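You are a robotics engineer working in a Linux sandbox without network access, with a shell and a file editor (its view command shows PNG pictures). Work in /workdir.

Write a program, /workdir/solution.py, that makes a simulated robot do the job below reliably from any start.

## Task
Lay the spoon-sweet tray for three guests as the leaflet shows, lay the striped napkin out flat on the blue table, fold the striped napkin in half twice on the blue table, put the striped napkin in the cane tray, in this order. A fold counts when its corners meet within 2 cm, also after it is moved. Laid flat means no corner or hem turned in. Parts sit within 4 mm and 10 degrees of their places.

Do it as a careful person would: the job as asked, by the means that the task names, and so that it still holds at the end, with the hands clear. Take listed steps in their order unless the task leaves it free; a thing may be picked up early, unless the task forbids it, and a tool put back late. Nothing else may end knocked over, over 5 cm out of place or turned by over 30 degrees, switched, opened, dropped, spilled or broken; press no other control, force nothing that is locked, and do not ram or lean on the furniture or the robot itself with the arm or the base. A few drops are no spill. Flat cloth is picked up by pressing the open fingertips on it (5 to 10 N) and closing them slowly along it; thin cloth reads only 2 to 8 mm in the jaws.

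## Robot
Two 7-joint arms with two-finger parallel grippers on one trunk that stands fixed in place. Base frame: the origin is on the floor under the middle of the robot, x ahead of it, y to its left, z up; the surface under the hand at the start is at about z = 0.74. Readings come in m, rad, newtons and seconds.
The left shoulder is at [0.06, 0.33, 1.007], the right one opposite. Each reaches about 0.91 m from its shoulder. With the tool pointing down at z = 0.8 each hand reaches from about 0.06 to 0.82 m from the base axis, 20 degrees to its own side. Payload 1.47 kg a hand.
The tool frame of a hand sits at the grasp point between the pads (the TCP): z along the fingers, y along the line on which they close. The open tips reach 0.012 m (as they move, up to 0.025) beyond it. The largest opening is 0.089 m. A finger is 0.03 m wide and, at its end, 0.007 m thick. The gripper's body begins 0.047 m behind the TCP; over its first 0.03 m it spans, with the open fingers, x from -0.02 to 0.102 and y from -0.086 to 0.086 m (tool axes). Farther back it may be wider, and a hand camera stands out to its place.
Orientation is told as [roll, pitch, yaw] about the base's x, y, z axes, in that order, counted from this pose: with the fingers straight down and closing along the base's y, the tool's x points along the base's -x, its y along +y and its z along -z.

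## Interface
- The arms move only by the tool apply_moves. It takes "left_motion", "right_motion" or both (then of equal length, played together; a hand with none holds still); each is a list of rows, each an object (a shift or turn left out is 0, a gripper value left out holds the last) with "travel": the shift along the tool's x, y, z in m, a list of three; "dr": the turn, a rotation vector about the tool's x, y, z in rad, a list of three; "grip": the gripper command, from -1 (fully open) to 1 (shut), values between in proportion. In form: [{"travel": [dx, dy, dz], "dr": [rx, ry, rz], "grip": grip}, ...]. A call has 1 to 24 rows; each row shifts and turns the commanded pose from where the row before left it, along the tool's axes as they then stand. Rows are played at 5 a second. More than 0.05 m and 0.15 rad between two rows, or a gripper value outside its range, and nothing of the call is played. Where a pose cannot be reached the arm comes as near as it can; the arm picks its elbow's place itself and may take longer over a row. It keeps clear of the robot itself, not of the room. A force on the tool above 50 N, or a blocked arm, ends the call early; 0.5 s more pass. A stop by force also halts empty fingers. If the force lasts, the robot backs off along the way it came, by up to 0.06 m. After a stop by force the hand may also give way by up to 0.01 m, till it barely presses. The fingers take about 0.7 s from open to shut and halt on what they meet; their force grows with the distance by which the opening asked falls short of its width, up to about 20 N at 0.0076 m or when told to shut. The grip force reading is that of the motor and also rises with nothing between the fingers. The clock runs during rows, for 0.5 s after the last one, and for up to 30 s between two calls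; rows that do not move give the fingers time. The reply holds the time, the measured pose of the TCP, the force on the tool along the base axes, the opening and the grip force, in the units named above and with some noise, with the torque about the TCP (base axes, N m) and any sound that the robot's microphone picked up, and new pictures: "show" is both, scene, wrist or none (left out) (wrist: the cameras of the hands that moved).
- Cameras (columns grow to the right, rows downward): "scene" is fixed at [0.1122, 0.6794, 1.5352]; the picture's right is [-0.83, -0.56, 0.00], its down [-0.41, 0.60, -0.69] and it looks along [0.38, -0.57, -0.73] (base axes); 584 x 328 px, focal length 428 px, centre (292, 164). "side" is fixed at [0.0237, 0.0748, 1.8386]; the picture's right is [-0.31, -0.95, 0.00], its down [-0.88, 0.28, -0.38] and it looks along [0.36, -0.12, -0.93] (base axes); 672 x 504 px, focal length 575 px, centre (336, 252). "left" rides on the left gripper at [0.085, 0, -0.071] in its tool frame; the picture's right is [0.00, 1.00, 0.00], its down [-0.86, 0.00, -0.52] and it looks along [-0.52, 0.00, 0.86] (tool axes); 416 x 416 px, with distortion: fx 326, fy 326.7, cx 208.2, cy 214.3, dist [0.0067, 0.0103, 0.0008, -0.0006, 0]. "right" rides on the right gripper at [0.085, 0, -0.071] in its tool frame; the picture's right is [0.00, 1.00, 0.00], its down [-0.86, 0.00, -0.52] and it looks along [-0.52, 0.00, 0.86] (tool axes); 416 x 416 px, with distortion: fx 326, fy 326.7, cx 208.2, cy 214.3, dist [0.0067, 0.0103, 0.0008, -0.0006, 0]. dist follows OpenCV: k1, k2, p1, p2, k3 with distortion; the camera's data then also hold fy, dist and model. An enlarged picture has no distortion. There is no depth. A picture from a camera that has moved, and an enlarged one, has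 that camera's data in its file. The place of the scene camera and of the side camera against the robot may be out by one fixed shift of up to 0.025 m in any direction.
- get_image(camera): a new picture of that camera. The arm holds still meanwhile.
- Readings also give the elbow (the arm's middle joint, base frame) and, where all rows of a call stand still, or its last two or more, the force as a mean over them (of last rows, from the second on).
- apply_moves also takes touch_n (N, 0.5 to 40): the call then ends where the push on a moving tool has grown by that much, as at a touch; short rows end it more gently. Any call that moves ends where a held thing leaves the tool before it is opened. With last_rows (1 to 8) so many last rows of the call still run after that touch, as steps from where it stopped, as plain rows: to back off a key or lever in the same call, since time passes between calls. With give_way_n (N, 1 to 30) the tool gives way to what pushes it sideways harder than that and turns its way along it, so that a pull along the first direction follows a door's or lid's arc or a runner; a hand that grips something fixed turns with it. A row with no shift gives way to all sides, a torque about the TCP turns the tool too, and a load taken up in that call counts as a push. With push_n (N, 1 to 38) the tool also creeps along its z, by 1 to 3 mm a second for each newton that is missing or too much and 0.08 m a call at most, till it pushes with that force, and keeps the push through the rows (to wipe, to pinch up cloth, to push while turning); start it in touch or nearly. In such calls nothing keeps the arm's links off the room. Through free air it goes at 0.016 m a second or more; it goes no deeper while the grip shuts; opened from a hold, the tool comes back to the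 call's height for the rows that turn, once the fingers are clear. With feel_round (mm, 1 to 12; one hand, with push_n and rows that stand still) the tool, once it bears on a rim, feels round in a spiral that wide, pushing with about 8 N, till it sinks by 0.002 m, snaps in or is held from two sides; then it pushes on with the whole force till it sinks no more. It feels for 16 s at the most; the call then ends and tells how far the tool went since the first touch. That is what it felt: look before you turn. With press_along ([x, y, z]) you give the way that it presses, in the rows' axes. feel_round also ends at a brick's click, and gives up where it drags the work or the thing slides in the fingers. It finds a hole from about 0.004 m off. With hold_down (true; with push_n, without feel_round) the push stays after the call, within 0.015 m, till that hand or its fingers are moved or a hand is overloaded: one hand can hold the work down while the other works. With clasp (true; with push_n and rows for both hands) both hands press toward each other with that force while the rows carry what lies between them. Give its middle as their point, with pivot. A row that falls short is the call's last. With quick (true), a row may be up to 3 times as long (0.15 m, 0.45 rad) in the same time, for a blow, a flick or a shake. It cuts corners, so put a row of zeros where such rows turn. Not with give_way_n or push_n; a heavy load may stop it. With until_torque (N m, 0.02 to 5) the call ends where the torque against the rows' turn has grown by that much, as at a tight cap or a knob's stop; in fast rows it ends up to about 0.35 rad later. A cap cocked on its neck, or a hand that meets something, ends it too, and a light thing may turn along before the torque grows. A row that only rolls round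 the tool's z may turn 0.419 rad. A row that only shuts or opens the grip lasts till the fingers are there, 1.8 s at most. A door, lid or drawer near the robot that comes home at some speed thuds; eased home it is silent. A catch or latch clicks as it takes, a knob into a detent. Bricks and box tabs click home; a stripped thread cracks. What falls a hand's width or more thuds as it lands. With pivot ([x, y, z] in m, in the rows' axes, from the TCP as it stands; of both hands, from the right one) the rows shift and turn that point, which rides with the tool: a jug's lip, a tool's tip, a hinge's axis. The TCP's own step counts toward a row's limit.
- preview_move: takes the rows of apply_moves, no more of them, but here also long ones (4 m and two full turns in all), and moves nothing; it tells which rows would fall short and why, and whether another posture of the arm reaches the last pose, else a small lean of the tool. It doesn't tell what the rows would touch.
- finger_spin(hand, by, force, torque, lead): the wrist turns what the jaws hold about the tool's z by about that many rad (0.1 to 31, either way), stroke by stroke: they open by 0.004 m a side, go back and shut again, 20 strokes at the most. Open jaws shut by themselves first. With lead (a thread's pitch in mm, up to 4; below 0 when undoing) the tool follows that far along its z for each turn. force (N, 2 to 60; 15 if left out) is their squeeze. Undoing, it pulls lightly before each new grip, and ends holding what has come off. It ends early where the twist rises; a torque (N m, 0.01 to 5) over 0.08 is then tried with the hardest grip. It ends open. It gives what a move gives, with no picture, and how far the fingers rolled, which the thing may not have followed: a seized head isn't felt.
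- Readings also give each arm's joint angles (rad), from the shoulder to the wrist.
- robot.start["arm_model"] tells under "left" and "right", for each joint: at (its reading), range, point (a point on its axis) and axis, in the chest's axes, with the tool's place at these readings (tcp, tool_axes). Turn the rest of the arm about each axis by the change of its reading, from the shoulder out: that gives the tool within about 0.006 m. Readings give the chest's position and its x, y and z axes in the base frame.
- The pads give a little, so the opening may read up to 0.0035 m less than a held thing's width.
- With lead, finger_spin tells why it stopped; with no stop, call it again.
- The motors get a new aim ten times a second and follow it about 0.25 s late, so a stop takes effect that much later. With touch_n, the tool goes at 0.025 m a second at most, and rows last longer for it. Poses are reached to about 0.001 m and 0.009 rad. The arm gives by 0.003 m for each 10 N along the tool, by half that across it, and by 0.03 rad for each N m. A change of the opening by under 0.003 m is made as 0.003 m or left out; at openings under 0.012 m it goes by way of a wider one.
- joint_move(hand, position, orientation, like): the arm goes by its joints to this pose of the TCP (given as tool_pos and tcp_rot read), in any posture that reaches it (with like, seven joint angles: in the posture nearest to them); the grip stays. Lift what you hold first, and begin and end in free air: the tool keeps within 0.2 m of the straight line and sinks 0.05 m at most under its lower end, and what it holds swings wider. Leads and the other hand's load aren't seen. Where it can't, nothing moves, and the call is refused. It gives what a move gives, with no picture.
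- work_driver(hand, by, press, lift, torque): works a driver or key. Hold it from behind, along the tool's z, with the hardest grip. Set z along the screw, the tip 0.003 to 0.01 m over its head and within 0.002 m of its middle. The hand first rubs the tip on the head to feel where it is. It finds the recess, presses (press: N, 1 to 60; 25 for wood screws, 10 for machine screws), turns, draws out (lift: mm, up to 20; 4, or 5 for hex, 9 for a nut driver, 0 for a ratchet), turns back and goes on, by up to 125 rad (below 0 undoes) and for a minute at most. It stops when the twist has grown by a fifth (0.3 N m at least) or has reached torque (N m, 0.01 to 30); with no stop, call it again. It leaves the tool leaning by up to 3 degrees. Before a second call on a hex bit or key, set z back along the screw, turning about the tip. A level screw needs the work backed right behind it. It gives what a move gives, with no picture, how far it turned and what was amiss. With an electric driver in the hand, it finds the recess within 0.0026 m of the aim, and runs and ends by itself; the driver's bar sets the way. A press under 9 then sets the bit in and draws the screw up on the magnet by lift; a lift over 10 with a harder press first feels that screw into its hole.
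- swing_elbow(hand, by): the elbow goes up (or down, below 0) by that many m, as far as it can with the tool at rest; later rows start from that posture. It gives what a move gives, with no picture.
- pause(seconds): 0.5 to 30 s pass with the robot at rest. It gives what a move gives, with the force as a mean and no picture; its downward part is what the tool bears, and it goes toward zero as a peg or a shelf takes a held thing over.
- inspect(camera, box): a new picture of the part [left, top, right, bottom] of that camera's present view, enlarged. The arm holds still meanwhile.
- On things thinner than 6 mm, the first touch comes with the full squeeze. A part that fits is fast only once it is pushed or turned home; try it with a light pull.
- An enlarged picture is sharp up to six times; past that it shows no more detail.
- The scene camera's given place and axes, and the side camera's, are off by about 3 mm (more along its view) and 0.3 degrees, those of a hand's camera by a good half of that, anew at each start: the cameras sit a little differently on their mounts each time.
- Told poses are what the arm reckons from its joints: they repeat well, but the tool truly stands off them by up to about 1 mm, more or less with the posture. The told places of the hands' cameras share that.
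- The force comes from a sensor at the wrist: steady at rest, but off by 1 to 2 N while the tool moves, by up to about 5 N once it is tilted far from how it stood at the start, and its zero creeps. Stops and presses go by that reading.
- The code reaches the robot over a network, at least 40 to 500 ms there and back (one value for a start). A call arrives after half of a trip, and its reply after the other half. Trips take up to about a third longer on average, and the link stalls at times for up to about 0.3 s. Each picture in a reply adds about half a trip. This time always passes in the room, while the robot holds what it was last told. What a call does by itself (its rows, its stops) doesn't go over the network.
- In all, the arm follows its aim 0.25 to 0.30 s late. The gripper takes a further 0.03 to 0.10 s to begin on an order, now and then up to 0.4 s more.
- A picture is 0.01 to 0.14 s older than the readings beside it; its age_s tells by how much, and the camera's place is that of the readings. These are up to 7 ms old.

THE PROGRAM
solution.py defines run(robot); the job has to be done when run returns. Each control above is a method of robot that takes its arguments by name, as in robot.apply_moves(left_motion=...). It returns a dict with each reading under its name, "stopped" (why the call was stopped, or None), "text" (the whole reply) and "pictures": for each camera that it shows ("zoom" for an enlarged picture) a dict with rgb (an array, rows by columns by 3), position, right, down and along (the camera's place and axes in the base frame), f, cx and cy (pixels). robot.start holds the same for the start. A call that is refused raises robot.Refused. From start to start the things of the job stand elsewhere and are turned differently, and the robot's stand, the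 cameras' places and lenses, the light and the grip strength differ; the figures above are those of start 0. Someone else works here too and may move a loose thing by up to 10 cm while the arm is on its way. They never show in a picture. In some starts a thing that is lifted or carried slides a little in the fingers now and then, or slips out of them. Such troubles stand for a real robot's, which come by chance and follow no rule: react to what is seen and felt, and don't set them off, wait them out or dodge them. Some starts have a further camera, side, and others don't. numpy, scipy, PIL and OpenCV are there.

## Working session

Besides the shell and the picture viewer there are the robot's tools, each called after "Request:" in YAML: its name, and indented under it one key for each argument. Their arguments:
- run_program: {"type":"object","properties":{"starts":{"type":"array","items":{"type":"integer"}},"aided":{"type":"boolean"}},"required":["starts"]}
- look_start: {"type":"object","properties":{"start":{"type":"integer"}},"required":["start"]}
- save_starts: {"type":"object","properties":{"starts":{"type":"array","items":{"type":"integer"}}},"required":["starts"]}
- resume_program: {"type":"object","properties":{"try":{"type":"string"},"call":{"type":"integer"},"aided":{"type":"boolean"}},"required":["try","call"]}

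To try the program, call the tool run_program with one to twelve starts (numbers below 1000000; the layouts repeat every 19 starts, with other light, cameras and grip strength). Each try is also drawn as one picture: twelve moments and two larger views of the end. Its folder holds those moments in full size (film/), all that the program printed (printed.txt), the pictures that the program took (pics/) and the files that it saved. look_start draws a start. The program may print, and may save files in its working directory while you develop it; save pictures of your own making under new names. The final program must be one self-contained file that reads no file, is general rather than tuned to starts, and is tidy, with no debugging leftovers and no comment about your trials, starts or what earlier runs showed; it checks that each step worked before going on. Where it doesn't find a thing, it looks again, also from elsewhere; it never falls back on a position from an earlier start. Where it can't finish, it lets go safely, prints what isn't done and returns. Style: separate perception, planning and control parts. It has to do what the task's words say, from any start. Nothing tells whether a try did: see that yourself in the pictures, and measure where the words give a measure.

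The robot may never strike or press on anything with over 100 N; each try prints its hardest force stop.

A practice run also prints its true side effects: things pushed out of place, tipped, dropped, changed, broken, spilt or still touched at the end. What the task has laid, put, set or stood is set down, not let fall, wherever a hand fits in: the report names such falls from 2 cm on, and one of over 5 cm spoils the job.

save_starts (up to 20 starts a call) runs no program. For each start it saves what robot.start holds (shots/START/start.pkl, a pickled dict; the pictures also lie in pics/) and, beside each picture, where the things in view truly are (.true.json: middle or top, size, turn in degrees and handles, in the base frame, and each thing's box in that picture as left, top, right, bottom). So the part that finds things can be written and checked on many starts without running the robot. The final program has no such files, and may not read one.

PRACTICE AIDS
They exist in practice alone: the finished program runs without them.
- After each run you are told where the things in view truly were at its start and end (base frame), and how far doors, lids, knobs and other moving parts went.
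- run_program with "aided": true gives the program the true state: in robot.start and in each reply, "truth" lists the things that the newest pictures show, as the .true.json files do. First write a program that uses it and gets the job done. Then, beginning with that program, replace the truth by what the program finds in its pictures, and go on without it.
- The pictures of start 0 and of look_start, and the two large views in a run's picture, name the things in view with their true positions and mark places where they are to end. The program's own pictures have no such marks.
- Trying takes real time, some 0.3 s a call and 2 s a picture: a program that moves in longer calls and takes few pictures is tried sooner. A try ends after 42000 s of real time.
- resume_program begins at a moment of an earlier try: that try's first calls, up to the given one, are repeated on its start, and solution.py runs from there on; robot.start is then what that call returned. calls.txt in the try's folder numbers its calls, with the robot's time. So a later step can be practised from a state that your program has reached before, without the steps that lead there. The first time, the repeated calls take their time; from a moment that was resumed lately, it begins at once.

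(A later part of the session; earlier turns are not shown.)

```bash
cd /workdir; cat dev/p3b_napkin.py dev/xg.py dev/debug.py dev/build.py
```

```text
FINGERTIP = patch(np.linspace(-0.014, 0.014, 15), np.linspace(0.0005, 0.0065, 4))
CORNER_OPENING, FOLD_OPENING, STOW_OPENING = 0.038, 0.044, 0.06
TIP_LENGTH = 0.025


def plan_site(table, solids):
    """Where the napkin can lie flat with room round it and in reach of both hands."""
    ground, grid = Grid((0.05, -0.75), (0.95, 0.55), 0.002), Grid((0.3, -0.5), (0.7, 0.3), 0.004)
    free = 0.01 - table.gap(ground.xy)
    for solid in solids:
        free = np.minimum(free, solid.gap(ground.xy) - 0.2 * np.clip(solid.lift + solid.kind.height - 0.04, 0, 0.12))
    steps, best = np.linspace(-0.5, 0.5, 14) * NAPKIN_SIDE, None
    for yaw in np.arange(-0.4, 0.7, 0.05):
        site = Thing(NAPKIN, np.zeros(2), yaw)
        room = ground.read(free, grid.xy[:, :, None] + site.outward(patch(steps, steps))).min(-1)
        reach = np.ones(grid.shape)
        for hand, end in itertools.product(HANDS, (-1, 1)):
            out = np.linalg.norm(grid.xy + site.outward((end * 0.13, SIDE[hand] * 0.12)) - SHOULDER[hand][:2], axis=-1)
            reach = np.minimum(reach, np.minimum(0.70 - out, out - 0.24))
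        merit = np.minimum(room, 0.03) + 0.05 * room + 0.2 * np.minimum(reach, 0.1) + np.minimum(reach, 0.02) - 0.02 * abs(yaw)
        cell = np.unravel_index(merit.argmax(), grid.shape)
        if best is None or merit[cell] > best[0]:
            best = merit[cell], Thing(NAPKIN, grid.xy[cell], yaw)
    return best[1]


def overview_pose(hand, spot, distance, turn=0.0):
    """A pose that looks straight down on a spot, or at a slant where that is out of reach."""
    yaw = bearing(spot - SHOULDER[hand][:2]) + np.pi + turn
    poses = [viewing_pose(lifted(spot, 0), distance, yaw, slant, 0.1) for slant in (0.1, 0.0, 0.2, -0.1, 0.3, -0.2, -0.35)]
    return max(poses, key=lambda pose: min(reach_margin(hand, pose), 0.02))


def plan_shift(basket, site, table, solids):
    """The shortest way to slide the cane tray well clear of the napkin's site."""
    shifts = [length * heading(angle) for length in np.arange(0, 0.3, 0.01) for angle in np.arange(-2.4, -0.4, 0.15)]

    def room(shift):
        edge = np.vstack([Thing(BASKET, basket.xy + part * shift, basket.yaw).corners() for part in (0.5, 1.0)])
        return min(site.gap(edge[len(edge) // 2:]).min() - 0.08, 2 * (0.03 - table.gap(edge).max()),
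                   0.66 - dist(basket.xy + shift, SHOULDER["right"][:2]),
                   *(solid.gap(edge).min() - 0.01 for solid in solids), 0.0)

    return max(shifts, key=room)


def rim_grasp(basket, shift, solids):
    """The pose with the jaws astride a wall of the cane tray that is best in reach before and after a shift."""
    def merit(pose):
        ends = [pose, pose.moved(shift)]
        return (min(*(reach_margin("right", end) for end in ends), 0.04) - 0.03 * abs(unit(pose.xy - basket.xy) @ turn2(np.pi / 2) @ unit(shift))
                + min(clearance(ends, hand_points(0.03), solids).min(), 0.02))

    return max((Pose(lifted(basket.xy + 0.092 * heading(wall), 0.037), wall + turn)
                for wall in basket.yaw + np.arange(4) * np.pi / 2 for turn in (-np.pi / 2, np.pi / 2)), key=merit)


def fingertips_at(hand, xy, height, yaw, lean=(0.0, 0.0)):
    """The pose with the shut fingertips at a point, leaning along the arm as far as its reach asks for."""
    out, best = unit(xy - SHOULDER[hand][:2]), None
    for extra in sorted(np.linspace(-0.7, 0.7, 15), key=abs) if height > 0.03 else (0.0,):
        pose = Pose([0, 0, 0], yaw, lean + extra * out)
        pose = pose.at(lifted(xy, height) - TIP_LENGTH * pose.R[:, 2])
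        margin = reach_margin(hand, pose)
        if best is None or margin > best[0]:
            best = margin, pose
        if margin > 0.02:
            break
    return best[1]


@dataclass
class Line:
    """The level line between the hands' fingertips. Its yaw is the way ahead, with the left hand on the left;
    `tilt` leans the fingers that way. A line without span is one hand's place."""
    middle: np.ndarray
    yaw: float
    span: float
    height: float = 0.0
    tilt: float = 0.0

    @staticmethod
    def between(left, right):
        return Line((left + right) / 2, bearing(left - right) - np.pi / 2, dist(left, right))

    def end(self, hand):
        return self.middle + SIDE[hand] * self.span / 2 * heading(self.yaw + np.pi / 2)

    def pose(self, hand, turn):
        return fingertips_at(hand, self.end(hand), self.height, self.yaw + turn, self.tilt * heading(self.yaw))


def hoist(first, last):
    """Lines that lead from the table up to where the cloth hangs, rising before they go across."""
    return [Line(first.middle + (last.middle - first.middle) * t ** 1.5, first.yaw + (last.yaw - first.yaw) * t ** 1.5,
                 first.span, first.height + (last.height - first.height) * np.sin(t * np.pi / 2))
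            for t in np.linspace(0, 1, 7)[1:]]


def drape(last, way, length, run):
    """Lines along which cloth of a length, hanging from the hands, is drawn onto the table in the way ahead (1)
    or back (-1). It is moving that way before its lower edge touches, and is then drawn on by `run`."""
    steps = [(length + run + 0.035, length + 0.014, 0.0), (length + run - 0.015, length - 0.008, 0.1),
             (0.035, 0.035, 1.0), (0.0, last.height + 0.012, 1.0), (0.0, last.height, 1.0)]
    return [Line(last.middle - way * back * heading(last.yaw), last.yaw, last.span, height, part * last.tilt)
            for back, height, part in steps]


@dataclass
class Pinch:
    """Where open jaws press on the cloth, and how the hand moves while they shut."""
    xy: np.ndarray
    closing: np.ndarray
    opening: float
    shift: np.ndarray


def pinch_near(cloth, xy, closing, opening, cover=0.55):
    """The spot nearest to a point at which both open fingertips lie on the cloth."""
    spots = xy + patch(*[np.arange(-0.05, 0.05, 0.001)] * 2)
    axes = np.array([turn2(np.pi / 2) @ closing, closing])
    covered = np.min([cloth.covers(spots[:, None] + side * (FINGERTIP + (0, opening / 2)) @ axes).mean(1) for side in (-1, 1)], 0)
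    return spots[(np.linalg.norm(spots - xy, axis=1) + np.maximum(cover - covered, 0)).argmin()]


@dataclass
class Carry:
    """Cloth is pinched, taken up along some lines and laid down along others; `turns` are the tools' yaws on a line."""
    pinches: dict
    turns: dict
    up: list
    down: list
    margin: float

    def start_pose(self, hand):
        return Pose(lifted(self.pinches[hand].xy, TIP_LENGTH), bearing(self.pinches[hand].closing) + np.pi / 2)

    def poses(self, lines):
        return {hand: [line.pose(hand, turn) for line in lines] for hand, turn in self.turns.items()}


def plan_carry(pinches, first, up, down, solids):
    """Turns each tool the way round that leaves the most room to its joints, to the things about and to the other arm."""
    options, best = {hand: [] for hand in pinches}, None
    for (hand, pinch), sign in itertools.product(pinches.items(), (1, -1)):
        turn = bearing(sign * pinch.closing) + np.pi / 2 - first.yaw
        poses = [Pose(lifted(pinch.xy, TIP_LENGTH), first.yaw + turn)] + [line.pose(hand, turn) for line in up + down]
        twists = np.array([arm_posture(hand, pose)[2] for pose in poses])
        swept = poses[:1] + [a.mix(b, t) for a, b in zip(poses, poses[1:]) for t in np.arange(1, 0, -0.03 / max(dist(a.p, b.p), 0.03))]
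        margin = min(*(reach_margin(hand, pose) for pose in poses), 2 - np.abs(np.diff(twists)).max(initial=0),
                     clearance(swept, hand_points(pinch.opening), solids).min() + 0.005)
        options[hand].append((replace(pinch, closing=sign * pinch.closing), turn, poses, margin, np.abs(twists - np.pi).max()))
    for choice in itertools.product(*options.values()):
        chosen, turns, tracks, margins, twists = zip(*choice)
        apart = [arms_apart(dict(zip(pinches, poses))) for poses in zip(*tracks) if len(poses) == 2]
        margin = min([*margins, *apart])
        merit = min(margin, 0.015) - 0.001 * sum(twists)
        if best is None or merit > best[0]:
            best = merit, Carry(dict(zip(pinches, chosen)), dict(zip(pinches, turns)), up, down, margin)
    return best[1]


def plan_tug(cloth, tip, site, solids):
    """One hand draws a tip of the napkin across its site, low over the table."""
    across = turn2(np.pi / 2) @ tip.outward
    pinch, carries = Pinch(pinch_near(cloth, tip.xy, across, CORNER_OPENING, 0.3), across, CORNER_OPENING, np.zeros(2)), []
    first = Line(pinch.xy, bearing(tip.outward), 0.0)
    for swing, radius in itertools.product((1.1, 1.4, 0.7, 1.8, 0.0, -0.7, -1.4), (0.14, 0.1)):
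        end = site.xy + radius * heading(first.yaw + swing)
        down = [Line(end, first.yaw + 0.6 * swing, 0.0, height) for height in (0.025, 0.006)]
        carries.append(plan_carry({"right": pinch}, first, [replace(first, height=0.025)], down, solids))
        if carries[-1].margin > 0.008:
            break
    return max(carries, key=lambda carry: carry.margin)


def plan_spreading(cloth, left, right, site, solids):
    """Both hands take two tips, let the napkin hang from them, and draw it onto its site."""
    chord = Line.between(left.xy, right.xy)
    way = -np.sign((cloth.centre - chord.middle) @ heading(chord.yaw))
    inward, hanging = -way * heading(chord.yaw), NAPKIN_SIDE - CORNER_OPENING - 0.005
    pinches = {hand: Pinch(pinch_near(cloth, tip.xy, inward, CORNER_OPENING), inward, CORNER_OPENING, inward * CORNER_OPENING / 2)
               for hand, tip in zip(HANDS, (left, right))}
    first, carries = Line.between(*(pinches[hand].xy + pinches[hand].shift for hand in HANDS)), []
    for run, aside in ((0.04, 0.0), (0.02, 0.0), (0.0, 0.0), (0.0, 0.025)):
        last = Line(site.outward((way * (hanging - NAPKIN_SIDE / 2), aside)), first.yaw + wrap(site.yaw - first.yaw), first.span, 0.004)
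        down = drape(last, way, hanging, run)
        widest = [replace(line, span=NAPKIN_SIDE + 0.006) for line in down]
        carries.append(plan_carry(pinches, first, hoist(first, down[0]), widest, solids))
        if carries[-1].margin > 0.008:
            break
    return max(carries, key=lambda carry: carry.margin)


def edge_merit(cloth, a, b):
    """How likely two tips are the ends of one of the napkin's hems."""
    length, ahead = dist(a.xy, b.xy), turn2(np.pi / 2) @ unit(b.xy - a.xy)
    across = (cloth.outline - a.xy) @ ahead
    beyond = min(across.max(), -across.min())
    if length < 0.12:
        return -np.inf
    return (sum(tip.likeness + 0.5 * min(tip.turn, 1.4) for tip in (a, b)) - 25 * beyond
            - 6 * max(NAPKIN_SIDE - 0.005 - length, 0) - 30 * max(length - NAPKIN_SIDE - 0.012, 0))


def fold_pinches(line):
    return {hand: Pinch(line.end(hand), heading(line.yaw), FOLD_OPENING, np.zeros(2)) for hand in HANDS}


def plan_fold(cloth, site, table, solids, tilt):
    """Both hands pinch up the ends of a middle line, let the halves hang together, and draw them onto the table:
    on the left of the site, where both hands reach, and turned so that they can take the next middle line."""
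    corners, options, best = cloth.corners(), [], None
    middles = (corners + np.roll(corners, -1, 0)) / 2
    for k in range(4):
        first, length = Line.between(middles[k], middles[k - 2]), dist(middles[k - 1], middles[k - 3]) / 2
        if first.span < 2.4 * length and abs(wrap(first.yaw - site.yaw)) < 2.2:
            first.span -= 0.016 if first.span > 0.75 * NAPKIN_SIDE else 0.008
            if plan_carry(fold_pinches(first), first, [], [], solids).margin > -0.005:
                options += [(first, length, *choice) for choice in itertools.product(
                    np.linspace(-1.75, 1.75, 15), (-1, 1), (0.06, 0.1, 0.02), (1.0, 0.7))]
    for first, length, swing, way, aside, part in sorted(options, key=lambda o: abs(o[2]) + 8 * (1 - o[5]) + 10 * abs(o[4] - 0.06)):
        half = Thing(Kind("napkin", (length / 2, first.span / 2 + 0.008), 0.0, 0.0), site.outward((0, aside)), first.yaw + swing)
        margin = min(-table.gap(half.corners()).max() - 0.005, *(solid.gap(half.corners()).min() - 0.01 for solid in solids))
        if first.span > 0.75 * NAPKIN_SIDE and margin > 0:
            lines = [Line(half.xy, half.yaw + turn, length - 0.008) for turn in (-np.pi / 2, np.pi / 2)]
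            margin = max(plan_carry(fold_pinches(line), line, [], [], solids).margin for line in lines) - 0.005
        if best and margin < min(best.margin, 0.01):
            continue
        hanging, raised = length - FOLD_OPENING / 2, replace(first, height=0.1)
        last = Line(half.outward((way * (hanging - length / 2), 0)), half.yaw, first.span - 0.003, 0.008, -way * tilt * part)
        down = drape(last, way, hanging, 0.02)
        carry = plan_carry(fold_pinches(first), first, [raised] + hoist(raised, down[0])[1::2], down, solids)
        carry.margin = min(carry.margin, margin)
        if best is None or carry.margin > best.margin:
            best = carry
        if best.margin > 0.008:
            break
    return best


def plan_stowing(cloth, spine, basket, solids):
    """One hand ploughs up the middle of the last fold's spine, which lies in a known way from the napkin's middle,
    and draws the napkin into the cane tray."""
    box = cloth.box()
    yaw = spine + wrap(box.yaw - spine, np.pi / 2)
    ahead, hanging, carries = heading(yaw), NAPKIN_SIDE / 2 + 0.003 - STOW_OPENING, []
    hem = (cloth.outline - box.xy) @ np.array([ahead, heading(yaw + np.pi / 2)]).T
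    edge = box.xy + hem[np.abs(hem[:, 1]) < 0.015, 0].max() * ahead
    pinch = Pinch(edge + (0.003 - STOW_OPENING / 2) * ahead, -ahead, STOW_OPENING, -ahead * STOW_OPENING / 2)
    first = Line(pinch.xy + pinch.shift, yaw, 0.0)
    for turn in sorted(wrap(basket.yaw - yaw, np.pi / 2) + np.arange(-2, 3) * np.pi / 2, key=abs):
        last = Line(basket.xy + (hanging - NAPKIN_SIDE / 4 + 0.008) * heading(yaw + turn), yaw + turn, 0.0, 0.01)
        down = drape(last, 1, hanging + 0.005, 0.02)
        up = [replace(first, height=0.05), replace(first, height=0.14), replace(down[0], height=0.14)]
        carries.append(plan_carry({"right": pinch}, first, up, down, solids))
    return max(carries, key=lambda carry: min(carry.margin, 0.01))


def plan_fetching(stripes, basket, site, solids):
    """One hand lifts the napkin out of the cane tray by any part, and draws it onto its site."""
    xy = basket.outward(np.clip(basket.inward(stripes.xy), -0.04, 0.04))
    first = Line(xy, bearing(site.xy - xy), 0.0)
    down = drape(Line(site.xy + 0.08 * heading(first.yaw), first.yaw, 0.0, 0.006), 1, 0.18, 0.0)
    pinch = Pinch(xy, heading(basket.yaw), FOLD_OPENING, np.zeros(2))
    return plan_carry({"right": pinch}, first, [replace(first, height=0.25)], down, [solid for solid in solids if solid is not basket])

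VS = [dict(tug=False, apart=0.004), dict(tug=True, apart=0.0), dict(tug=False, apart=0.0), dict(tug=True, apart=0.004)]
def run(robot):
    V = ticket(); OPT.update(VS[V % len(VS)], rounds=14); note('VARIANT', OPT)
    B = Bench(robot); B.survey()
    try: TrayLayer(B).lay()
    except Trouble as t: note('TROUBLE', t)
    note('TRAY DONE', robot.n); robot.tag = 'cloth'
    try: NapkinFolder(B).tidy_away(); note('ALL DONE')
    except Trouble as t: note('TROUBLE', t)
    for hand in HANDS: B.park(hand)

# ---- debug wrapper (not in the final program)
import pickle as _pk, time as _time, builtins as _bi, traceback as _tb
_log = open('log.txt', 'w'); _T0 = _time.time()
def note(*a):
    if a and a[0] == 'HANG':
        if OPT.get('watch'):
            r = a[1]; A = Arms(r); A.readings = r.last; m = (A.pose('left').p + A.pose('right').p) / 2 - [0, 0, 0.14]; p = _SPY[0].start0
            d = m - p['position']; u = p['cx'] + p['f'] * (d @ p['right']) / (d @ p['along']); v = p['cy'] + p['f'] * (d @ p['down']) / (d @ p['along'])
            try: r.inspect(camera='scene', box=[int(max(u - 85, 0)), int(max(v - 85, 0)), int(min(u + 85, 584)), int(min(v + 85, 328))]); note('SNAP hang', r.n)
            except Exception as e: note(e)
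        return
    if a and a[0] == 'CLOTH':
        c = a[1]; t = [t for t in _SPY[0].truth or [] if t['name'] == 'striped napkin']; C = np.array(t[0]['own_corners']) if t else None
        return note('SNAP view', a[2], 'share %.2f' % c.share, 'mis', [round(1000 * c.misshape(s)) for s in ((.27, .27), (.27, .135), (.135, .135))],
                    *(['T', t[0]['lies_open'], [round(dist(C[i], C[j]) * 1000) for i, j in ((0, 1), (1, 2), (2, 3), (3, 0), (0, 2), (1, 3))], 'z', np.round((C[:, 2] - .74) * 1000).astype(int)] if t else []))
    with np.printoptions(precision=4, suppress=True, linewidth=200):
        _bi.print(*[round(x, 4) if isinstance(x, float) else x for x in a], file=_log); _log.flush()
Pose.__repr__ = lambda s: 'P(%.4f %.4f h%.4f y%.2f l%.2f,%.2f)' % (s.p[0], s.p[1], s.p[2]-TABLE_Z, s.yaw, *s.lean)
class Spy:
    def __init__(s, robot):
        s._r = robot; s.start = robot.start; s.Refused = robot.Refused; s.n = 0; s.last = robot.start; s.truth = robot.start.get('truth'); s.tag = ''; s.start0 = robot.start.get('pictures', {}).get('scene')
    def __getattr__(s, name):
        f = getattr(s._r, name)
        def call(**kw):
            rep = f(**kw); s.n += 1
            import sys
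            fr = sys._getframe(1); chain = []
            while fr and len(chain) < 9: chain.append(fr.f_code.co_name); fr = fr.f_back
            chain = [c for c in chain if c not in ('play', 'follow', 'go', 'picture', 'run', '_run', '<module>', '_run_code', '_run_module_as_main','<listcomp>','<genexpr>')][:3]
            if 'time_s' in rep:
                s.last = rep; A = Arms(s); A.readings = rep
                hs = [h for h in HANDS if h + '_motion' in kw or kw.get('hand') == h] or (list(HANDS) if name == 'pause' else [])
                ex = [l[:30]+'..'+l[-80:] if 'reach' in l else l[:75] for l in rep['text'].split('\n') if not l.startswith(('time_s','left_','right_','chest','left joints','right joints','stops so'))]
                ex = ['touch' if 'force on the tool changed' in e else e for e in ex]
                note('  #%d t%.0f/%.0f %s' % (s.n, rep['time_s'], _time.time()-_T0, '<'.join(chain)), *['%s %r F%s w%.4f g%.0f' % (h[0].upper(), A.pose(h), str(rep[h+'_ft_force']).replace(' ',''), rep[h+'_width'], rep[h+'_grip_force']) for h in hs], *ex)
            for k, p in rep.get('pictures', {}).items():
                s.truth = rep.get('truth')
                _pk.dump(dict(p, truth=rep.get('truth'), camera=kw.get('camera'), box=kw.get('box'), readings={a: b for a, b in s.last.items() if a.startswith(('left_', 'right_', 'time'))}, chain=chain), open('c%03d.pkl' % s.n, 'wb'))
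                nap = [t for t in rep.get('truth') or [] if t['name'] == 'striped napkin']
                note('  #%d pic %s %s' % (s.n, kw.get('camera'), '<'.join(chain)), *([str(nap[0]['own_corners']).replace(' ',''), nap[0]['lies_open']] if nap and s.tag == 'cloth' else []))
            return rep
        return call
_refresh = Scene.refresh
def _spy_refresh(self, view, thing, held=(), **kw):
    masked = view.without([o for o in (*self.upright(), *held) if o is not thing]); before = (thing.xy, thing.yaw)
    r = _refresh(self, view, thing, held, **kw)
    n = _SPY[0].n; _pk.dump(dict(n=n, kind=thing.kind.name, before=before, after=(thing.xy, thing.yaw), lift=thing.lift, clear=np.packbits(masked.clear), eye=view.eye, axes=view.axes, ok=r), open('f%03d_%s.pk' % (n, thing.kind.name[-4:]), 'wb'))
    return r
Scene.refresh = _spy_refresh
_align = Scene.align_tray
def _spy_align(self, view, landmark, held):
    masked = view.without([*self.upright(), held]); b = self.tray.xy; r = _align(self, view, landmark, held); n = _SPY[0].n
    _pk.dump(dict(n=n, kind=landmark.kind.name, radius=landmark.kind.radius, before=(landmark.xy, landmark.yaw), after=(landmark.xy + self.tray.xy - b, landmark.yaw), lift=0, clear=np.packbits(masked.clear), eye=view.eye, axes=view.axes, ok=r), open('f%03d_align.pk' % n, 'wb'))
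    return r
Scene.align_tray = _spy_align
_SPY = []
_run = run
def run(robot):
    try:
        _SPY.append(Spy(robot)); return _run(_SPY[0])
    except Exception:
        note(_tb.format_exc()); raise

Tip.__repr__ = lambda s: 'Tip(%.3f %.3f t%.1f l%.2f)' % (*s.xy, s.turn, s.likeness)
Line.__repr__ = lambda s: 'Line(%.3f %.3f y%.2f s%.3f h%.3f t%.1f)' % (*s.middle, s.yaw, s.span, s.height, s.tilt)
def ticket():
    import os
    for i in range(100):
        try: os.close(os.open('/workdir/dev/tickets/%d' % i, os.O_CREAT | os.O_EXCL)); return i
        except FileExistsError: pass
def save(name, *things):
    _pk.dump(things, open(name, 'wb'))
import sys,glob,re
args=sys.argv[1:]
src=''.join(open(f).read() for f in sorted(glob.glob('/workdir/dev/p[0-9]*.py'),key=lambda f:f.replace('_','0')))
if 'final' in args:
    src=re.sub(r'(?m)^\s*note\(.*\)\n','',src)
else:
    for a in args: src+='\n'+open(a).read()
    src+=open('/workdir/dev/debug.py').read()
open('/workdir/solution.py','w').write(src)
compile(src,'solution.py','exec')
```

```bash
cd /workdir; cat dev/p6_napkin.py dev/p9_run.py
```

```text
OPT = dict(tilt=0.5, tug=False, apart=0.0, rounds=22)
SHAPES = NAPKIN_SIDE * np.array([(1, 1), (1, 0.5), (0.5, 0.5)])
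SHAPE_TOLERANCES = (0.012, 0.015, 0.014)


class NapkinFolder:
    """Spreads the napkin, folds it twice and lays it in the cane tray."""

    def __init__(self, bench):
        self.bench, self.arms, self.scene = bench, bench.arms, bench.scene
        self.site = self.basket_home = self.spine = None
        self.last_held = []

    def tidy_away(self):
        self.make_room()
        try:
            self.fold_and_stow()
        finally:
            persist("the cane tray is not back in its place", self.slide_basket, self.basket_home)

    def fold_and_stow(self):
        """Goes on from each shape that looks right, and back to spreading from any other."""
        folds = 0
        for _ in range(OPT['rounds']):
            cloth = self.view()
            try:
                if cloth.misshape(SHAPES[folds]) > SHAPE_TOLERANCES[folds]:
                    folds = 0
                    self.spread(cloth)
                elif folds < 2:
                    self.fold(cloth)
                    folds += 1
                else:
                    return self.stow(cloth)
            except Setback as setback:
                note('SETBACK', setback)
                continue
        raise Trouble("the napkin is not " + ("laid flat and folded", "folded twice", "in the cane tray")[folds])

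    def make_room(self):
        """Chooses where the napkin is to lie, and slides the cane tray away from there for the time being."""
        bench, scene = self.bench, self.scene
        bench.take_turn("right")
        bench.calibrate("right", scene.basket)
        others = [solid for solid in scene.solids() if solid is not scene.basket]
        self.site, self.basket_home = plan_site(scene.table, others), scene.basket.xy.copy()
        note('SITE', self.site.xy, self.site.yaw)
        aside = scene.basket.xy + plan_shift(scene.basket, self.site, scene.table, others)
        persist("the cane tray is in the napkin's way", self.slide_basket, aside)

    def find_basket(self):
        bench, scene = self.bench, self.scene
        bench.take_turn("right")
        bench.travel("right", overview_pose("right", scene.basket.xy, 0.33), MAX_OPENING)
        view = bench.look("right")
        if not scene.refresh(view, scene.basket):
            bench.survey()
            raise Setback("the cane tray is not where it was")
        return view

    def slide_basket(self, goal):
        arms, bench, basket = self.arms, self.bench, self.scene.basket
        for _ in range(3):
            self.find_basket()
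            basket = self.scene.basket
            shift = goal - basket.xy
            if np.linalg.norm(shift) < 0.012:
                return
            grasp = rim_grasp(basket, shift, [solid for solid in self.scene.solids() if solid is not basket])
            bench.travel("right", grasp.at_height(0.08), 0.022)
            arms.go("right", grasp.at_height(0.055))
            if arms.go("right", grasp, touch_n=5) == "done":
                arms.set_opening(["right"], 0.0, rows=4)
                note('RIM', arms.opening("right"), shift)
                if arms.opening("right") > 0.003:
                    arms.go("right", arms.pose("right").moved(shift), speed=0.1)
                    basket.xy = basket.xy + arms.pose("right").xy - grasp.xy
                arms.set_opening(["right"], 0.016)
            arms.go("right", arms.pose("right").at_height(0.09))
        raise Setback("it does not follow the hand")

    def view(self):
        """Looks down on the napkin, from other places again until all of it is in the picture."""
        bench, scene = self.bench, self.scene
        for turn in (0.0, 0.0, 0.7, -0.7, 0.0):
            bench.take_turn("right")
            bench.travel("right", overview_pose("right", scene.napkin, 0.46, turn), MAX_OPENING)
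            self.arms.unwind("right")
            cloth = Cloth([bench.look("right")], Grid.around(scene.napkin, 0.3, 0.001), scene)
            if cloth.found:
                scene.napkin = cloth.centre
            else:
                bench.survey()
            if cloth.whole:
                note('CLOTH', cloth, self.arms.robot.n)
                return cloth
        raise Trouble("the napkin is not to be seen in full")

    def work_jaws(self, shifts, opening, push, rows):
        """Opens or shuts jaws that press on the table, while the hands shift over it."""
        arms = self.arms
        for hand in shifts:
            arms.go(hand, arms.pose(hand).at_height(0.015), speed=0.02, touch_n=2)
        ramps = {hand: np.linspace(grip_command(arms.opening(hand)), grip_command(opening), rows + 1)[1:] for hand in shifts}
        steps = {hand: [*(shift @ arms.pose(hand).R[:2, :2] / rows).tolist(), 0.0] for hand, shift in shifts.items()}
        arms.play({hand: [{"grip": float(grip), "travel": steps[hand]} for grip in ramp] for hand, ramp in ramps.items()},
                  push_n=push)

    def pinch_up(self, cloth, carry, push=6, thickness=0.0006):
        """Pinches the cloth where a carry begins, if it still lies as it was seen."""
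        arms, hands = self.arms, list(carry.pinches)[::-1]
        for hand in hands:
            pose = carry.start_pose(hand)
            self.bench.travel(hand, pose.at_height(0.13 if reach_margin(hand, pose) > 0.02 else 0.075), carry.pinches[hand].opening)
        if cloth and not cloth.agrees_with(self.bench.look(hands[0]), self.scene):
            raise Setback("it was moved")
        arms.follow({hand: [carry.start_pose(hand).at_height(0.042)] for hand in hands}, speed=0.12)
        self.work_jaws({hand: pinch.shift for hand, pinch in carry.pinches.items()}, 0.0, push, 8)
        for _ in range(3):
            unshut = [hand for hand in hands if arms.squeeze(hand) < 10]
            if unshut:
                arms.set_opening(unshut, 0.0, rows=3, push_n=push)
        note('PINCH', {hand: arms.opening(hand) for hand in hands}, carry.margin)
        if min(arms.opening(hand) for hand in hands) < thickness:
            self.smooth_out(carry)
            raise Setback("the jaws missed it")

    def smooth_out(self, carry, apart=0.0):
        """Undoes the pinches on the table, so that the cloth between the fingers lies flat again."""
        poses = {hand: self.arms.pose(hand) for hand in carry.pinches}
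        middle = np.mean([pose.xy for pose in poses.values()], 0)
        shifts = {hand: apart * unit(pose.xy - middle) - turn2(pose.yaw - carry.start_pose(hand).yaw) @ carry.pinches[hand].shift
                  for hand, pose in poses.items()}
        self.work_jaws(shifts, next(iter(carry.pinches.values())).opening, 3, 6)
        self.rise(shifts)

    def rise(self, hands):
        self.arms.follow({hand: [self.arms.pose(hand).moved(up=0.07)] for hand in hands}, speed=0.15)

    def trace(self, carry, lines, speed=0.15):
        """Takes the hands along lines, also on from where a call ended early."""
        ways = carry.poses(lines)
        lead = next(iter(ways))
        while ways[lead]:
            outcome = self.arms.follow(ways, speed)
            if outcome in ("done", "blocked"):
                break
            note('TRACE', outcome)
            nearest = np.argmin([dist(pose.p, self.arms.pose(lead).p) for pose in ways[lead]])
            ways = {hand: way[max(nearest, 1):] for hand, way in ways.items()}

    def stretch(self, carry):
        """Draws the hands apart until the hem between them is taut, and gives the span at which it just is not."""
        arms = self.arms
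        arms.follow(carry.poses(carry.down[:1]), speed=0.012, touch_n=2)
        tips = [arms.pose(hand).p + TIP_LENGTH * arms.pose(hand).R[:, 2] for hand in HANDS]
        taut = (arms.force("right") - arms.force("left")) @ unit(tips[0] - tips[1]) / 2
        note('SPAN', carry.up[-1].span, dist(*tips), taut)
        return dist(*tips) - 0.003 - 0.001 * np.clip(taut, 0, 10)

    def spread(self, cloth):
        """Lays the napkin out by two of its tips, or else draws it to where both hands reach it."""
        carry = None if OPT['tug'] else self.choose_spreading(cloth)
        OPT['tug'] = False
        if carry:
            self.pinch_up(cloth, carry)
            self.last_held = [carry.down[-1].end(hand) for hand in HANDS]
            self.trace(carry, carry.up, 0.18)
            span = self.stretch(carry)
            self.trace(carry, [replace(line, span=span) for line in carry.down])
            self.smooth_out(carry, OPT['apart'])
        else:
            tip = max(cloth.tips(), key=lambda tip: min(tip.turn, 1.0) - 8 * dist(tip.xy, (0.2, 0.0)))
            carry = plan_tug(cloth, tip, self.site, self.scene.solids())
            note('TUG', tip, carry.down[-1], carry.margin)
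            self.pinch_up(cloth, carry)
            self.last_held = []
            self.trace(carry, carry.up + carry.down, 0.12)
            self.smooth_out(carry)
        self.scene.napkin = self.site.xy

    def choose_spreading(self, cloth):
        """The carry by the likeliest hem that both hands reach, rather not the one that was held last."""
        def merit(pair):
            again = sum(any(dist(tip.xy, spot) < 0.07 for spot in self.last_held) for tip in pair)
            return edge_merit(cloth, *pair) - 0.3 * again

        pairs = [pair for pair in itertools.permutations(cloth.tips(), 2) if merit(pair) > -0.5
                 and abs(wrap(Line.between(pair[0].xy, pair[1].xy).yaw - self.site.yaw)) < 2.1]
        for left, right in sorted(pairs, key=merit, reverse=True):
            carry = plan_spreading(cloth, left, right, self.site, self.scene.solids())
            note('EDGE', left, right, merit((left, right)), carry.margin)
            if carry.margin > -0.002:
                return carry

    def fold(self, cloth):
        arms, carry = self.arms, plan_fold(cloth, self.site, self.scene.table, self.scene.solids(), OPT['tilt'])
        if not carry:
            self.spread(cloth)
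            raise Setback("it lies out of reach")
        note('FOLD', carry.up[0], carry.down[-1], carry.margin)
        self.pinch_up(cloth, carry, 7)
        self.trace(carry, carry.up + carry.down, 0.12)
        arms.set_opening(HANDS, 0.014, rows=3)
        arms.follow({hand: [pose.at(pose.p - 0.035 * pose.R[:, 2]), pose.at(pose.p - 0.05 * pose.R[:, 2] + 0.06 * UP)]
                     for hand, pose in zip(HANDS, map(arms.pose, HANDS))}, speed=0.1)
        self.spine = bearing(carry.down[-1].middle - carry.down[0].middle)
        self.scene.napkin, self.last_held = self.site.xy, []

    def stow(self, cloth):
        scene = self.scene

        def planned():
            return plan_stowing(cloth, self.spine, scene.basket, [solid for solid in scene.solids() if solid is not scene.basket])

        self.find_basket()
        carry = planned()
        note('STOW', carry.down[-1], carry.margin)
        self.pinch_up(cloth, carry, 8, 0.003)
        self.trace(carry, carry.up, 0.1)
        before = scene.basket.xy
        hanging = Thing(Kind("napkin", (0.03, 0.07), 0.0, 0.1), carry.up[-1].middle, carry.up[-1].yaw, 0.04)
        scene.refresh(self.bench.look("right"), scene.basket, [hanging], least_shift=0.012)
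        if dist(before, scene.basket.xy) > 0:
            carry = planned()
            self.trace(carry, carry.up[-1:], 0.1)
        self.trace(carry, carry.down, 0.1)
        self.smooth_out(carry)
        stripes = stripes_in(self.find_basket(), scene)
        note('SNAP stowed', self.arms.robot.n, stripes and (stripes.kind.half, scene.basket.inward(stripes.xy)))
        if not lies_stowed(stripes, scene.basket):
            self.fetch(stripes)
            raise Setback("it does not lie folded in the cane tray")

    def fetch(self, stripes):
        """Takes the napkin back to its site, if it lies on the cane tray."""
        if stripes:
            carry = plan_fetching(stripes, self.scene.basket, self.site, self.scene.solids())
            self.pinch_up(None, carry, 8)
            self.trace(carry, carry.up + carry.down)
            self.smooth_out(carry)


def run(robot):
    bench = Bench(robot)
    try:
        bench.survey()
        TrayLayer(bench).lay()
        NapkinFolder(bench).tidy_away()
    except Trouble as trouble:
        print("Not done:", trouble)
    for hand in HANDS:
        bench.park(hand)
```

```bash
cd /workdir; cat dev/p4_control.py dev/p5_tray.py
```

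```text
# ======================================================================================
# Control
# ======================================================================================

ROW_TIME = 0.2
ROWS_PER_CALL = 24
ROW_TURN = 0.14


def grip_command(opening):
    return float(np.clip(1 - 2 * opening / MAX_OPENING, -1, 1))


class Arms:
    """Moves the hands along straight stretches and keeps the newest readings."""

    def __init__(self, robot):
        self.robot = robot
        self.readings = robot.start

    def pose(self, hand):
        p = np.array(self.readings[hand + "_tool_pos"])
        R = Rotation.from_euler("xyz", self.readings[hand + "_tcp_rot"]).as_matrix() @ TOOL_DOWN
        last_joint = self.readings[hand + "_joint angles"][6] * (1 if hand == "left" else -1)
        return Pose.from_axes(p, R, bearing(p - 0.2 * R[:, 2] - SHOULDER[hand]) + np.pi + last_joint)

    def opening(self, hand):
        return self.readings[hand + "_width"]

    def squeeze(self, hand):
        return self.readings[hand + "_grip_force"]

    def force(self, hand):
        return np.array(self.readings[hand + "_ft_force"])

    def play(self, rows, **options):
        """Plays rows and tells how the call ended: done, touch, lost, short or blocked."""
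        self.readings = self.robot.apply_moves(**{hand + "_motion": r for hand, r in rows.items()}, **options)
        stopped = self.readings["stopped"]
        if stopped:
            return "touch" if "as was asked" in stopped else "lost" if "held" in stopped else "blocked"
        return "short" if "out of reach" in self.readings["text"] else "done"

    def rows(self, ways, speed, opening=None):
        """Rows of equal number that take each hand through its poses."""
        tracks = {hand: [self.pose(hand)] for hand in ways}
        for goals in zip(*ways.values()):
            goals = {hand: wound(hand, goal) for hand, goal in zip(ways, goals)}
            steps = 1
            for hand, b in goals.items():
                a = tracks[hand][-1]
                steps = max(steps, dist(a.p, b.p) / (speed * ROW_TIME),
                            (abs(b.yaw - a.yaw) + dist(a.lean, b.lean)) / ROW_TURN)
            steps = int(np.ceil(steps))
            for hand, b in goals.items():
                a = tracks[hand][-1]
                tracks[hand] += [a.mix(b, (i + 1) / steps) for i in range(steps)]
        grip = {} if opening is None else {"grip": grip_command(opening)}
        return {hand: [dict(grip, travel=(a.R.T @ (b.p - a.p)).tolist(),
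                            dr=Rotation.from_matrix(a.R.T @ b.R).as_rotvec().tolist())
                       for a, b in zip(track, track[1:])] for hand, track in tracks.items()}

    def follow(self, ways, speed=0.22, opening=None, **options):
        rows = self.rows(ways, speed, opening)
        count = len(next(iter(rows.values())))
        for first in range(0, count, ROWS_PER_CALL):
            outcome = self.play({hand: r[first:first + ROWS_PER_CALL] for hand, r in rows.items()}, **options)
            if outcome != "done":
                return outcome
        return "done"

    def go(self, hand, *poses, **options):
        return self.follow({hand: poses}, **options)

    def settle(self, hand, pose, point=(0.0, 0.0, 0.0), tolerance=0.0004):
        """Takes out what the joints' friction leaves of a move, judged at a point that rides with the tool."""
        for _ in range(4):
            now = self.pose(hand)
            off = pose.p + pose.R @ point - now.p - now.R @ point
            if np.linalg.norm(off * [1, 1, 0.3]) < tolerance:
                break
            self.go(hand, now.at(now.p + off))

    def set_opening(self, hands, opening, rows=2, **options):
        """Opens or shuts the jaws evenly over a number of rows."""
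        ramps = {hand: np.linspace(grip_command(self.opening(hand)), grip_command(opening), rows + 1)[1:]
                 for hand in hands}
        return self.play({hand: [{"grip": float(g)} for g in ramp] for hand, ramp in ramps.items()}, **options)

    def rest(self, seconds=0.5):
        self.readings = self.robot.pause(seconds=seconds)

    def raise_elbow(self, hand):
        """Swings the elbow back over the line from shoulder to hand if it has drifted aside."""
        pose = self.pose(hand)
        ahead = unit((pose.p - 0.247 * pose.R[:, 2] - SHOULDER[hand])[:2])
        elbow = np.array(self.readings[hand + "_elbow"]) - SHOULDER[hand]
        if abs(ahead[0] * elbow[1] - ahead[1] * elbow[0]) > 0.06:
            try:
                self.readings = self.robot.swing_elbow(hand=hand, by=0.15)
            except self.robot.Refused:
                pass

    def unwind(self, hand):
        """Where the shoulder has wound up, brings it back with the hand staying where it is, high in free air."""
        joints, pose = list(self.readings[hand + "_joint angles"]), self.pose(hand)
        if abs(joints[2]) > 0.6:
            joints[:3] = -SIDE[hand] * bearing(arm_links(hand, pose)[0]), 0.0, 0.0
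            joints[4] = 0.0
            try:
                self.readings = self.robot.joint_move(hand=hand, position=self.readings[hand + "_tool_pos"],
                                                      orientation=self.readings[hand + "_tcp_rot"], like=joints)
            except self.robot.Refused:
                pass
            note('UNWIND', hand, self.readings[hand + "_joint angles"])

    def picture(self, hand):
        return self.robot.get_image(camera=hand)["pictures"][hand]


class Setback(Exception):
    """An attempt that failed in a way that another one may mend."""


def persist(complaint, step, *arguments, attempts=6):
    """Repeats a step after each setback, and gives up with the complaint in the end."""
    for _ in range(attempts):
        try:
            return step(*arguments)
        except Setback as setback:
            note('SETBACK', setback)
            reason = setback
    raise Trouble(f"{complaint}: {reason}")


class Bench:
    """The arms, their cameras and the scene: looking, and getting about."""

    def __init__(self, robot):
        self.arms, self.scene = Arms(robot), Scene()
        self.mounts = {hand: np.zeros(6) for hand in HANDS}
        self.tints = {hand: TABLE_TINT for hand in HANDS}
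        self.calibrated = set()

    def look(self, hand):
        arms = self.arms
        view = View(arms.picture(hand), hand, arms.pose(hand), arms.opening(hand), self.mounts[hand], self.tints[hand])
        self.tints[hand] = view.tint
        return view

    def travel(self, hand, goal, opening=None, load=np.zeros((0, 3)), solids=None):
        """Takes a hand, with the points of its load, over whatever stands in between."""
        start = self.arms.pose(hand)
        body = np.vstack([hand_points(self.arms.opening(hand) if opening is None else opening), load])
        route = plan_route(hand, start, goal, body, self.scene.solids() if solids is None else solids)
        if opening is not None and route[0].height > start.height + 0.005:
            self.arms.go(hand, route[0])
        outcome = self.arms.go(hand, *route, opening=opening)
        if outcome == "short":
            self.arms.raise_elbow(hand)
            outcome = self.arms.go(hand, *route[-2:])
        return outcome

    def park(self, hand):
        if dist(self.arms.pose(hand).p, PARKED[hand].p) > 0.02:
            self.travel(hand, PARKED[hand])
        self.arms.unwind(hand)

    def take_turn(self, hand):
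        """Clears the table for one hand."""
        self.park(HANDS[hand == "left"])

    def survey(self):
        """Looks the whole table over with both hands, from other places again while something is missing."""
        arms, views = self.arms, []
        arms.follow({hand: [arms.pose(hand).at_height(0.36)] for hand in HANDS})
        arms.follow({hand: [survey_pose(hand, SURVEY_SPOTS[hand][0], 0.1)] for hand in HANDS}, opening=MAX_OPENING)
        for shift, slant in ((0.0, 0.1), (0.06, -0.1)):
            for hand in HANDS:
                arms.raise_elbow(hand)
                for spot in SURVEY_SPOTS[hand]:
                    arms.go(hand, survey_pose(hand, np.add(spot, shift), slant))
                    views.append(self.look(hand))
                arms.go(hand, PARKED[hand])
            if self.scene.survey(views[-10:]):
                break
        note('survey', [(t.kind.name, t.xy, round(t.yaw, 2), round(getattr(t, 'match', 0), 2)) for t in self.scene.standing()])
        return views

    def calibrate(self, hand, tray):
        """Finds how a hand's camera truly sits, from views of a tray with the tool turned on the spot."""
        if hand in self.calibrated:
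            return
        views = []
        for pose in calibration_poses(hand, tray, self.scene.solids()):
            self.travel(hand, pose, MAX_OPENING)
            view, before = self.look(hand), tray.xy
            if self.scene.refresh(view, tray):
                views = (views if dist(before, tray.xy) < 0.009 else []) + [view.without(self.scene.upright())]
        if len(views) >= 3:
            found = fit(views, tray, (0.008, 0.004, 0.002, 0.002), mount=self.mounts[hand])
            tray.xy, tray.yaw = found.xy, found.yaw
            self.calibrated.add(hand)
            note('mount', hand, self.mounts[hand] * 1000, found.score)


HOVER = 0.095
PROBES = [np.array(step) * (0.0016, 0.002) for step in sorted(
    itertools.product(range(-4, 5), range(-2, 3)), key=lambda step: np.hypot(step[0], 1.7 * step[1]))][:23]


@dataclass
class Hold:
    """A part in the jaws: where its foot and its outline are in the tool's frame."""
    part: Thing
    plan: Transfer
    grasp: Pose
    foot: np.ndarray
    outline: np.ndarray


class TrayLayer:
    """Sets the jar, the glasses, the dishes and the forks into the serving tray."""

    def __init__(self, bench):
        self.bench, self.arms, self.scene = bench, bench.arms, bench.scene

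    def lay(self):
        for kind in (JAR, GLASS, DISH):
            for place in POCKETS[kind.name]:
                persist(f"a {kind.name} is not in its pocket", self.seat_part, kind, place)
        for slot in self.fork_order():
            persist("a fork is not in the rack", self.stand_fork, slot)

    def fork_order(self):
        """The rack's slots, beginning farthest from the camera, so that no fork hides the next slot."""
        scene = self.scene
        plan = plan_transfer(scene.block_fork(SLOTS[1]), scene.rack_fork(SLOTS[1]), scene.solids())
        return sorted(SLOTS, key=lambda slot: -scene.rack_fork(slot).xy @ heading(plan.place.yaw))

    def seat_part(self, kind, place):
        scene = self.scene
        parts = [part for part in scene.loose if part.kind is kind]
        if not parts:
            self.bench.survey()
            raise Setback("it is not to be seen")
        part = min(parts, key=lambda part: (part.lift == 0, dist(part.xy, scene.tray.xy)))
        hold = self.pick(part, lambda: part, lambda: scene.seat(kind, place))
        scene.loose.remove(part)
        self.put(hold, lambda: scene.seat(kind, place))
        found = scene.seat(kind, place)
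        seen = scene.refresh(self.bench.look(hold.plan.hand), found)
        note('SEATED', kind.name, (found.xy - scene.seat(kind, place).xy) * 1000, seen)
        if seen and dist(found.xy, scene.seat(kind, place).xy) > 0.004:
            scene.loose.append(found)
            raise Setback("it does not sit in it")
        scene.seated.append((kind, place))

    def stand_fork(self, slot):
        scene = self.scene
        if not scene.forks_in_block:
            raise Trouble("a fork is not in the rack: none is left in the block")
        source = min(scene.forks_in_block, key=lambda slot: (slot == SLOTS[1], scene.block_fork(slot).xy[0]))
        hold = self.pick(scene.block, lambda: scene.block_fork(source), lambda: scene.rack_fork(slot))
        scene.forks_in_block.remove(source)
        self.put(hold, lambda: scene.rack_fork(slot))
        scene.forks_in_rack.append(slot)
        view = self.bench.look(hold.plan.hand)

    def hover_over(self, mark, part, goal):
        """Plans a part's transfer and brings the open hand over it, again if a close look shows things moved."""
        bench, scene = self.bench, self.scene
        grip = GRIPS[part().kind.name]
        for _ in range(4):
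            plan = plan_transfer(part(), goal(), scene.solids())
            note('PLAN', part().kind.name, plan)
            planned = [thing.xy for thing in scene.standing()]
            bench.take_turn(plan.hand)
            bench.calibrate(plan.hand, scene.tray)
            bench.travel(plan.hand, plan.pick.moved(up=HOVER), grip.opening(grip.room_before))
            view = bench.look(plan.hand)
            if not scene.refresh(view, mark):
                bench.survey()
                raise Setback("it is not where it was")
            for thing in scene.loose:
                if thing is not mark and dist(thing.xy, mark.xy) < 0.15 and view.sees(thing.corners()) > 0.8:
                    scene.refresh(view, thing)
            if max(dist(xy, thing.xy) for xy, thing in zip(planned, scene.standing())) < 0.012:
                return plan
        raise Setback("it is never found where it was last seen")

    def pick(self, mark, part, goal):
        """Grips a part, whose place follows from the `mark`; `part` and `goal` tell where they are now."""
        arms, plan = self.arms, self.hover_over(mark, part, goal)
        part, hand = part(), plan.hand
        grip = GRIPS[part.kind.name]
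        yaw = plan.pick.yaw + (wrap(part.yaw - plan.pick.yaw, np.pi) if part.kind is FORK else 0)
        grasp = grasp_pose(part, yaw, plan.tilt)
        above = grasp.moved(up=part.kind.height - grip.tips_at + 0.006)
        arms.go(hand, above)
        arms.settle(hand, above, tolerance=0.001)
        if arms.go(hand, grasp, touch_n=8) != "done":
            arms.go(hand, grasp.moved(up=HOVER))
            raise Setback("the fingers met something")
        arms.settle(hand, grasp)
        arms.set_opening([hand], max(grip.width - 0.009, 0), rows=5)
        if not grip.holds(arms.opening(hand)):
            self.let_go(hand, grip.opening(grip.room_before))
            raise Setback("the jaws missed it")
        grasp = arms.pose(hand)
        return Hold(part, plan, grasp, (lifted(part.xy, part.lift) - grasp.p) @ grasp.R * [1, 0, 1],
                    (part.corners() - grasp.p) @ grasp.R)

    def let_go(self, hand, opening):
        arms = self.arms
        arms.set_opening([hand], opening, rows=4)
        arms.go(hand, arms.pose(hand).moved(up=0.04), speed=0.08)
        arms.go(hand, arms.pose(hand).moved(up=HOVER - 0.04))

    def in_hand(self, hold):
        """The held part as it stands now."""
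        pose = self.arms.pose(hold.plan.hand)
        foot = pose.p + pose.R @ hold.foot
        return Thing(hold.part.kind, foot[:2], pose.yaw, foot[2] - TABLE_Z)

    def check_hold(self, hold):
        """Gives up a part that has left the jaws, and sets one back that has slid far in them."""
        hand = hold.plan.hand
        if not GRIPS[hold.part.kind.name].holds(self.arms.opening(hand)):
            self.arms.rest()
            if self.arms.squeeze(hand) > 4:
                self.put_back(hold)
            self.bench.survey()
            raise Setback("it slipped in the fingers")

    def held_over(self, hold, goal, height, offset=(0.0, 0.0)):
        """The pose that holds a part's foot at a height over its goal, offset along the tool's level axes."""
        yaw = hold.plan.place.yaw + (wrap(goal.yaw - hold.plan.place.yaw, np.pi) if goal.kind is FORK else 0)
        pose = Pose([0, 0, 0], yaw, heading(yaw) * hold.plan.tilt)
        return pose.at(lifted(goal.xy + turn2(yaw) @ offset, height) - pose.R @ hold.foot)

    def aim(self, hold, goal, rim):
        """Holds a part over its goal as a close look shows it; looks from higher up if the tray is not there."""
        bench, scene, hand = self.bench, self.scene, hold.plan.hand
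        for rise in (0.13, 0.2, None):
            bench.travel(hand, self.held_over(hold, goal(), rim + 0.06), load=hold.outline)
            self.check_hold(hold)
            landmark = scene.rack() if goal().kind is FORK else Thing(POCKET[goal().kind.name], goal().xy)
            if scene.align_tray(bench.look(hand), landmark, self.in_hand(hold)) or not rise:
                return
            bench.travel(hand, self.held_over(hold, goal(), rim + rise), load=hold.outline)
            scene.refresh(bench.look(hand), scene.tray, [self.in_hand(hold)], least_shift=0.008)

    def probe(self, hold, start, lowest):
        """Lowers a part from a pose until it touches. Gives its foot's height then, or None without a touch."""
        arms, hand = self.arms, hold.plan.hand
        touched = arms.go(hand, start, touch_n=5) != "done"
        if not touched:
            arms.settle(hand, start, hold.foot)
            down = lowest - self.in_hand(hold).lift
            touched = arms.go(hand, arms.pose(hand).moved(up=down), speed=0.007, touch_n=3) != "done"
        return self.in_hand(hold).lift if touched else None

    def put(self, hold, goal):
        """Carries a part to its goal and lowers it, at places round about while it meets the rim.
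        A part may have slid in the jaws, so a step between two touches tells the floor as well as its height does."""
        arms, hand, grip = self.arms, hold.plan.hand, GRIPS[hold.part.kind.name]
        rim, floor = RACK_TOP if hold.part.kind is FORK else CORK_TOP, goal().lift
        arms.go(hand, arms.pose(hand).moved(up=0.045), speed=0.08)
        self.check_hold(hold)
        offsets, touches, clear = list(PROBES), [], rim + 0.012
        for count in range(len(PROBES)):
            if not touches or count % 6 == 3:
                self.aim(hold, goal, rim)
            offset = offsets.pop(0)
            depth = self.probe(hold, self.held_over(hold, goal(), clear, offset), floor - 0.005)
            note('DOWN', hold.part.kind.name, count, offset * 1000, depth or 0.0)
            self.check_hold(hold)
            if depth is None or depth > rim + 0.018:
                arms.go(hand, arms.pose(hand).moved(up=0.03), speed=0.05)
                offsets, touches = list(PROBES), []
                continue
            if depth < rim - 0.005 or any((rim - floor) / 2 < other - depth < rim - floor + 0.003 for other, _ in touches):
                return self.let_go(hand, grip.opening(grip.room_after))
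            lower = [spot for other, spot in touches if depth - other > (rim - floor) / 2]
            offsets = lower[:1] + offsets
            touches = [(depth, offset)] + ([] if lower else touches)
            clear = depth + 0.004 + (rim - floor) * (depth < floor + 0.018)
            arms.go(hand, arms.pose(hand).moved(up=clear - depth), speed=0.05)
        self.put_back(hold)
        self.bench.survey()
        raise Setback("it does not go in")

    def put_back(self, hold):
        """Sets a part down where it was taken from."""
        part, hand, grip = hold.part, hold.plan.hand, GRIPS[hold.part.kind.name]
        self.arms.go(hand, self.arms.pose(hand).moved(up=0.04), speed=0.08)
        self.bench.travel(hand, hold.grasp.moved(up=0.06), load=hold.outline + (0, 0, 0.04))
        self.probe(hold, hold.grasp.moved(up=0.035), part.lift - 0.005)
        self.let_go(hand, grip.opening(grip.room_after))
        if part.kind is FORK:
            self.scene.forks_in_block.insert(0, min(SLOTS, key=lambda slot: dist(self.scene.block.outward(slot), part.xy)))
```

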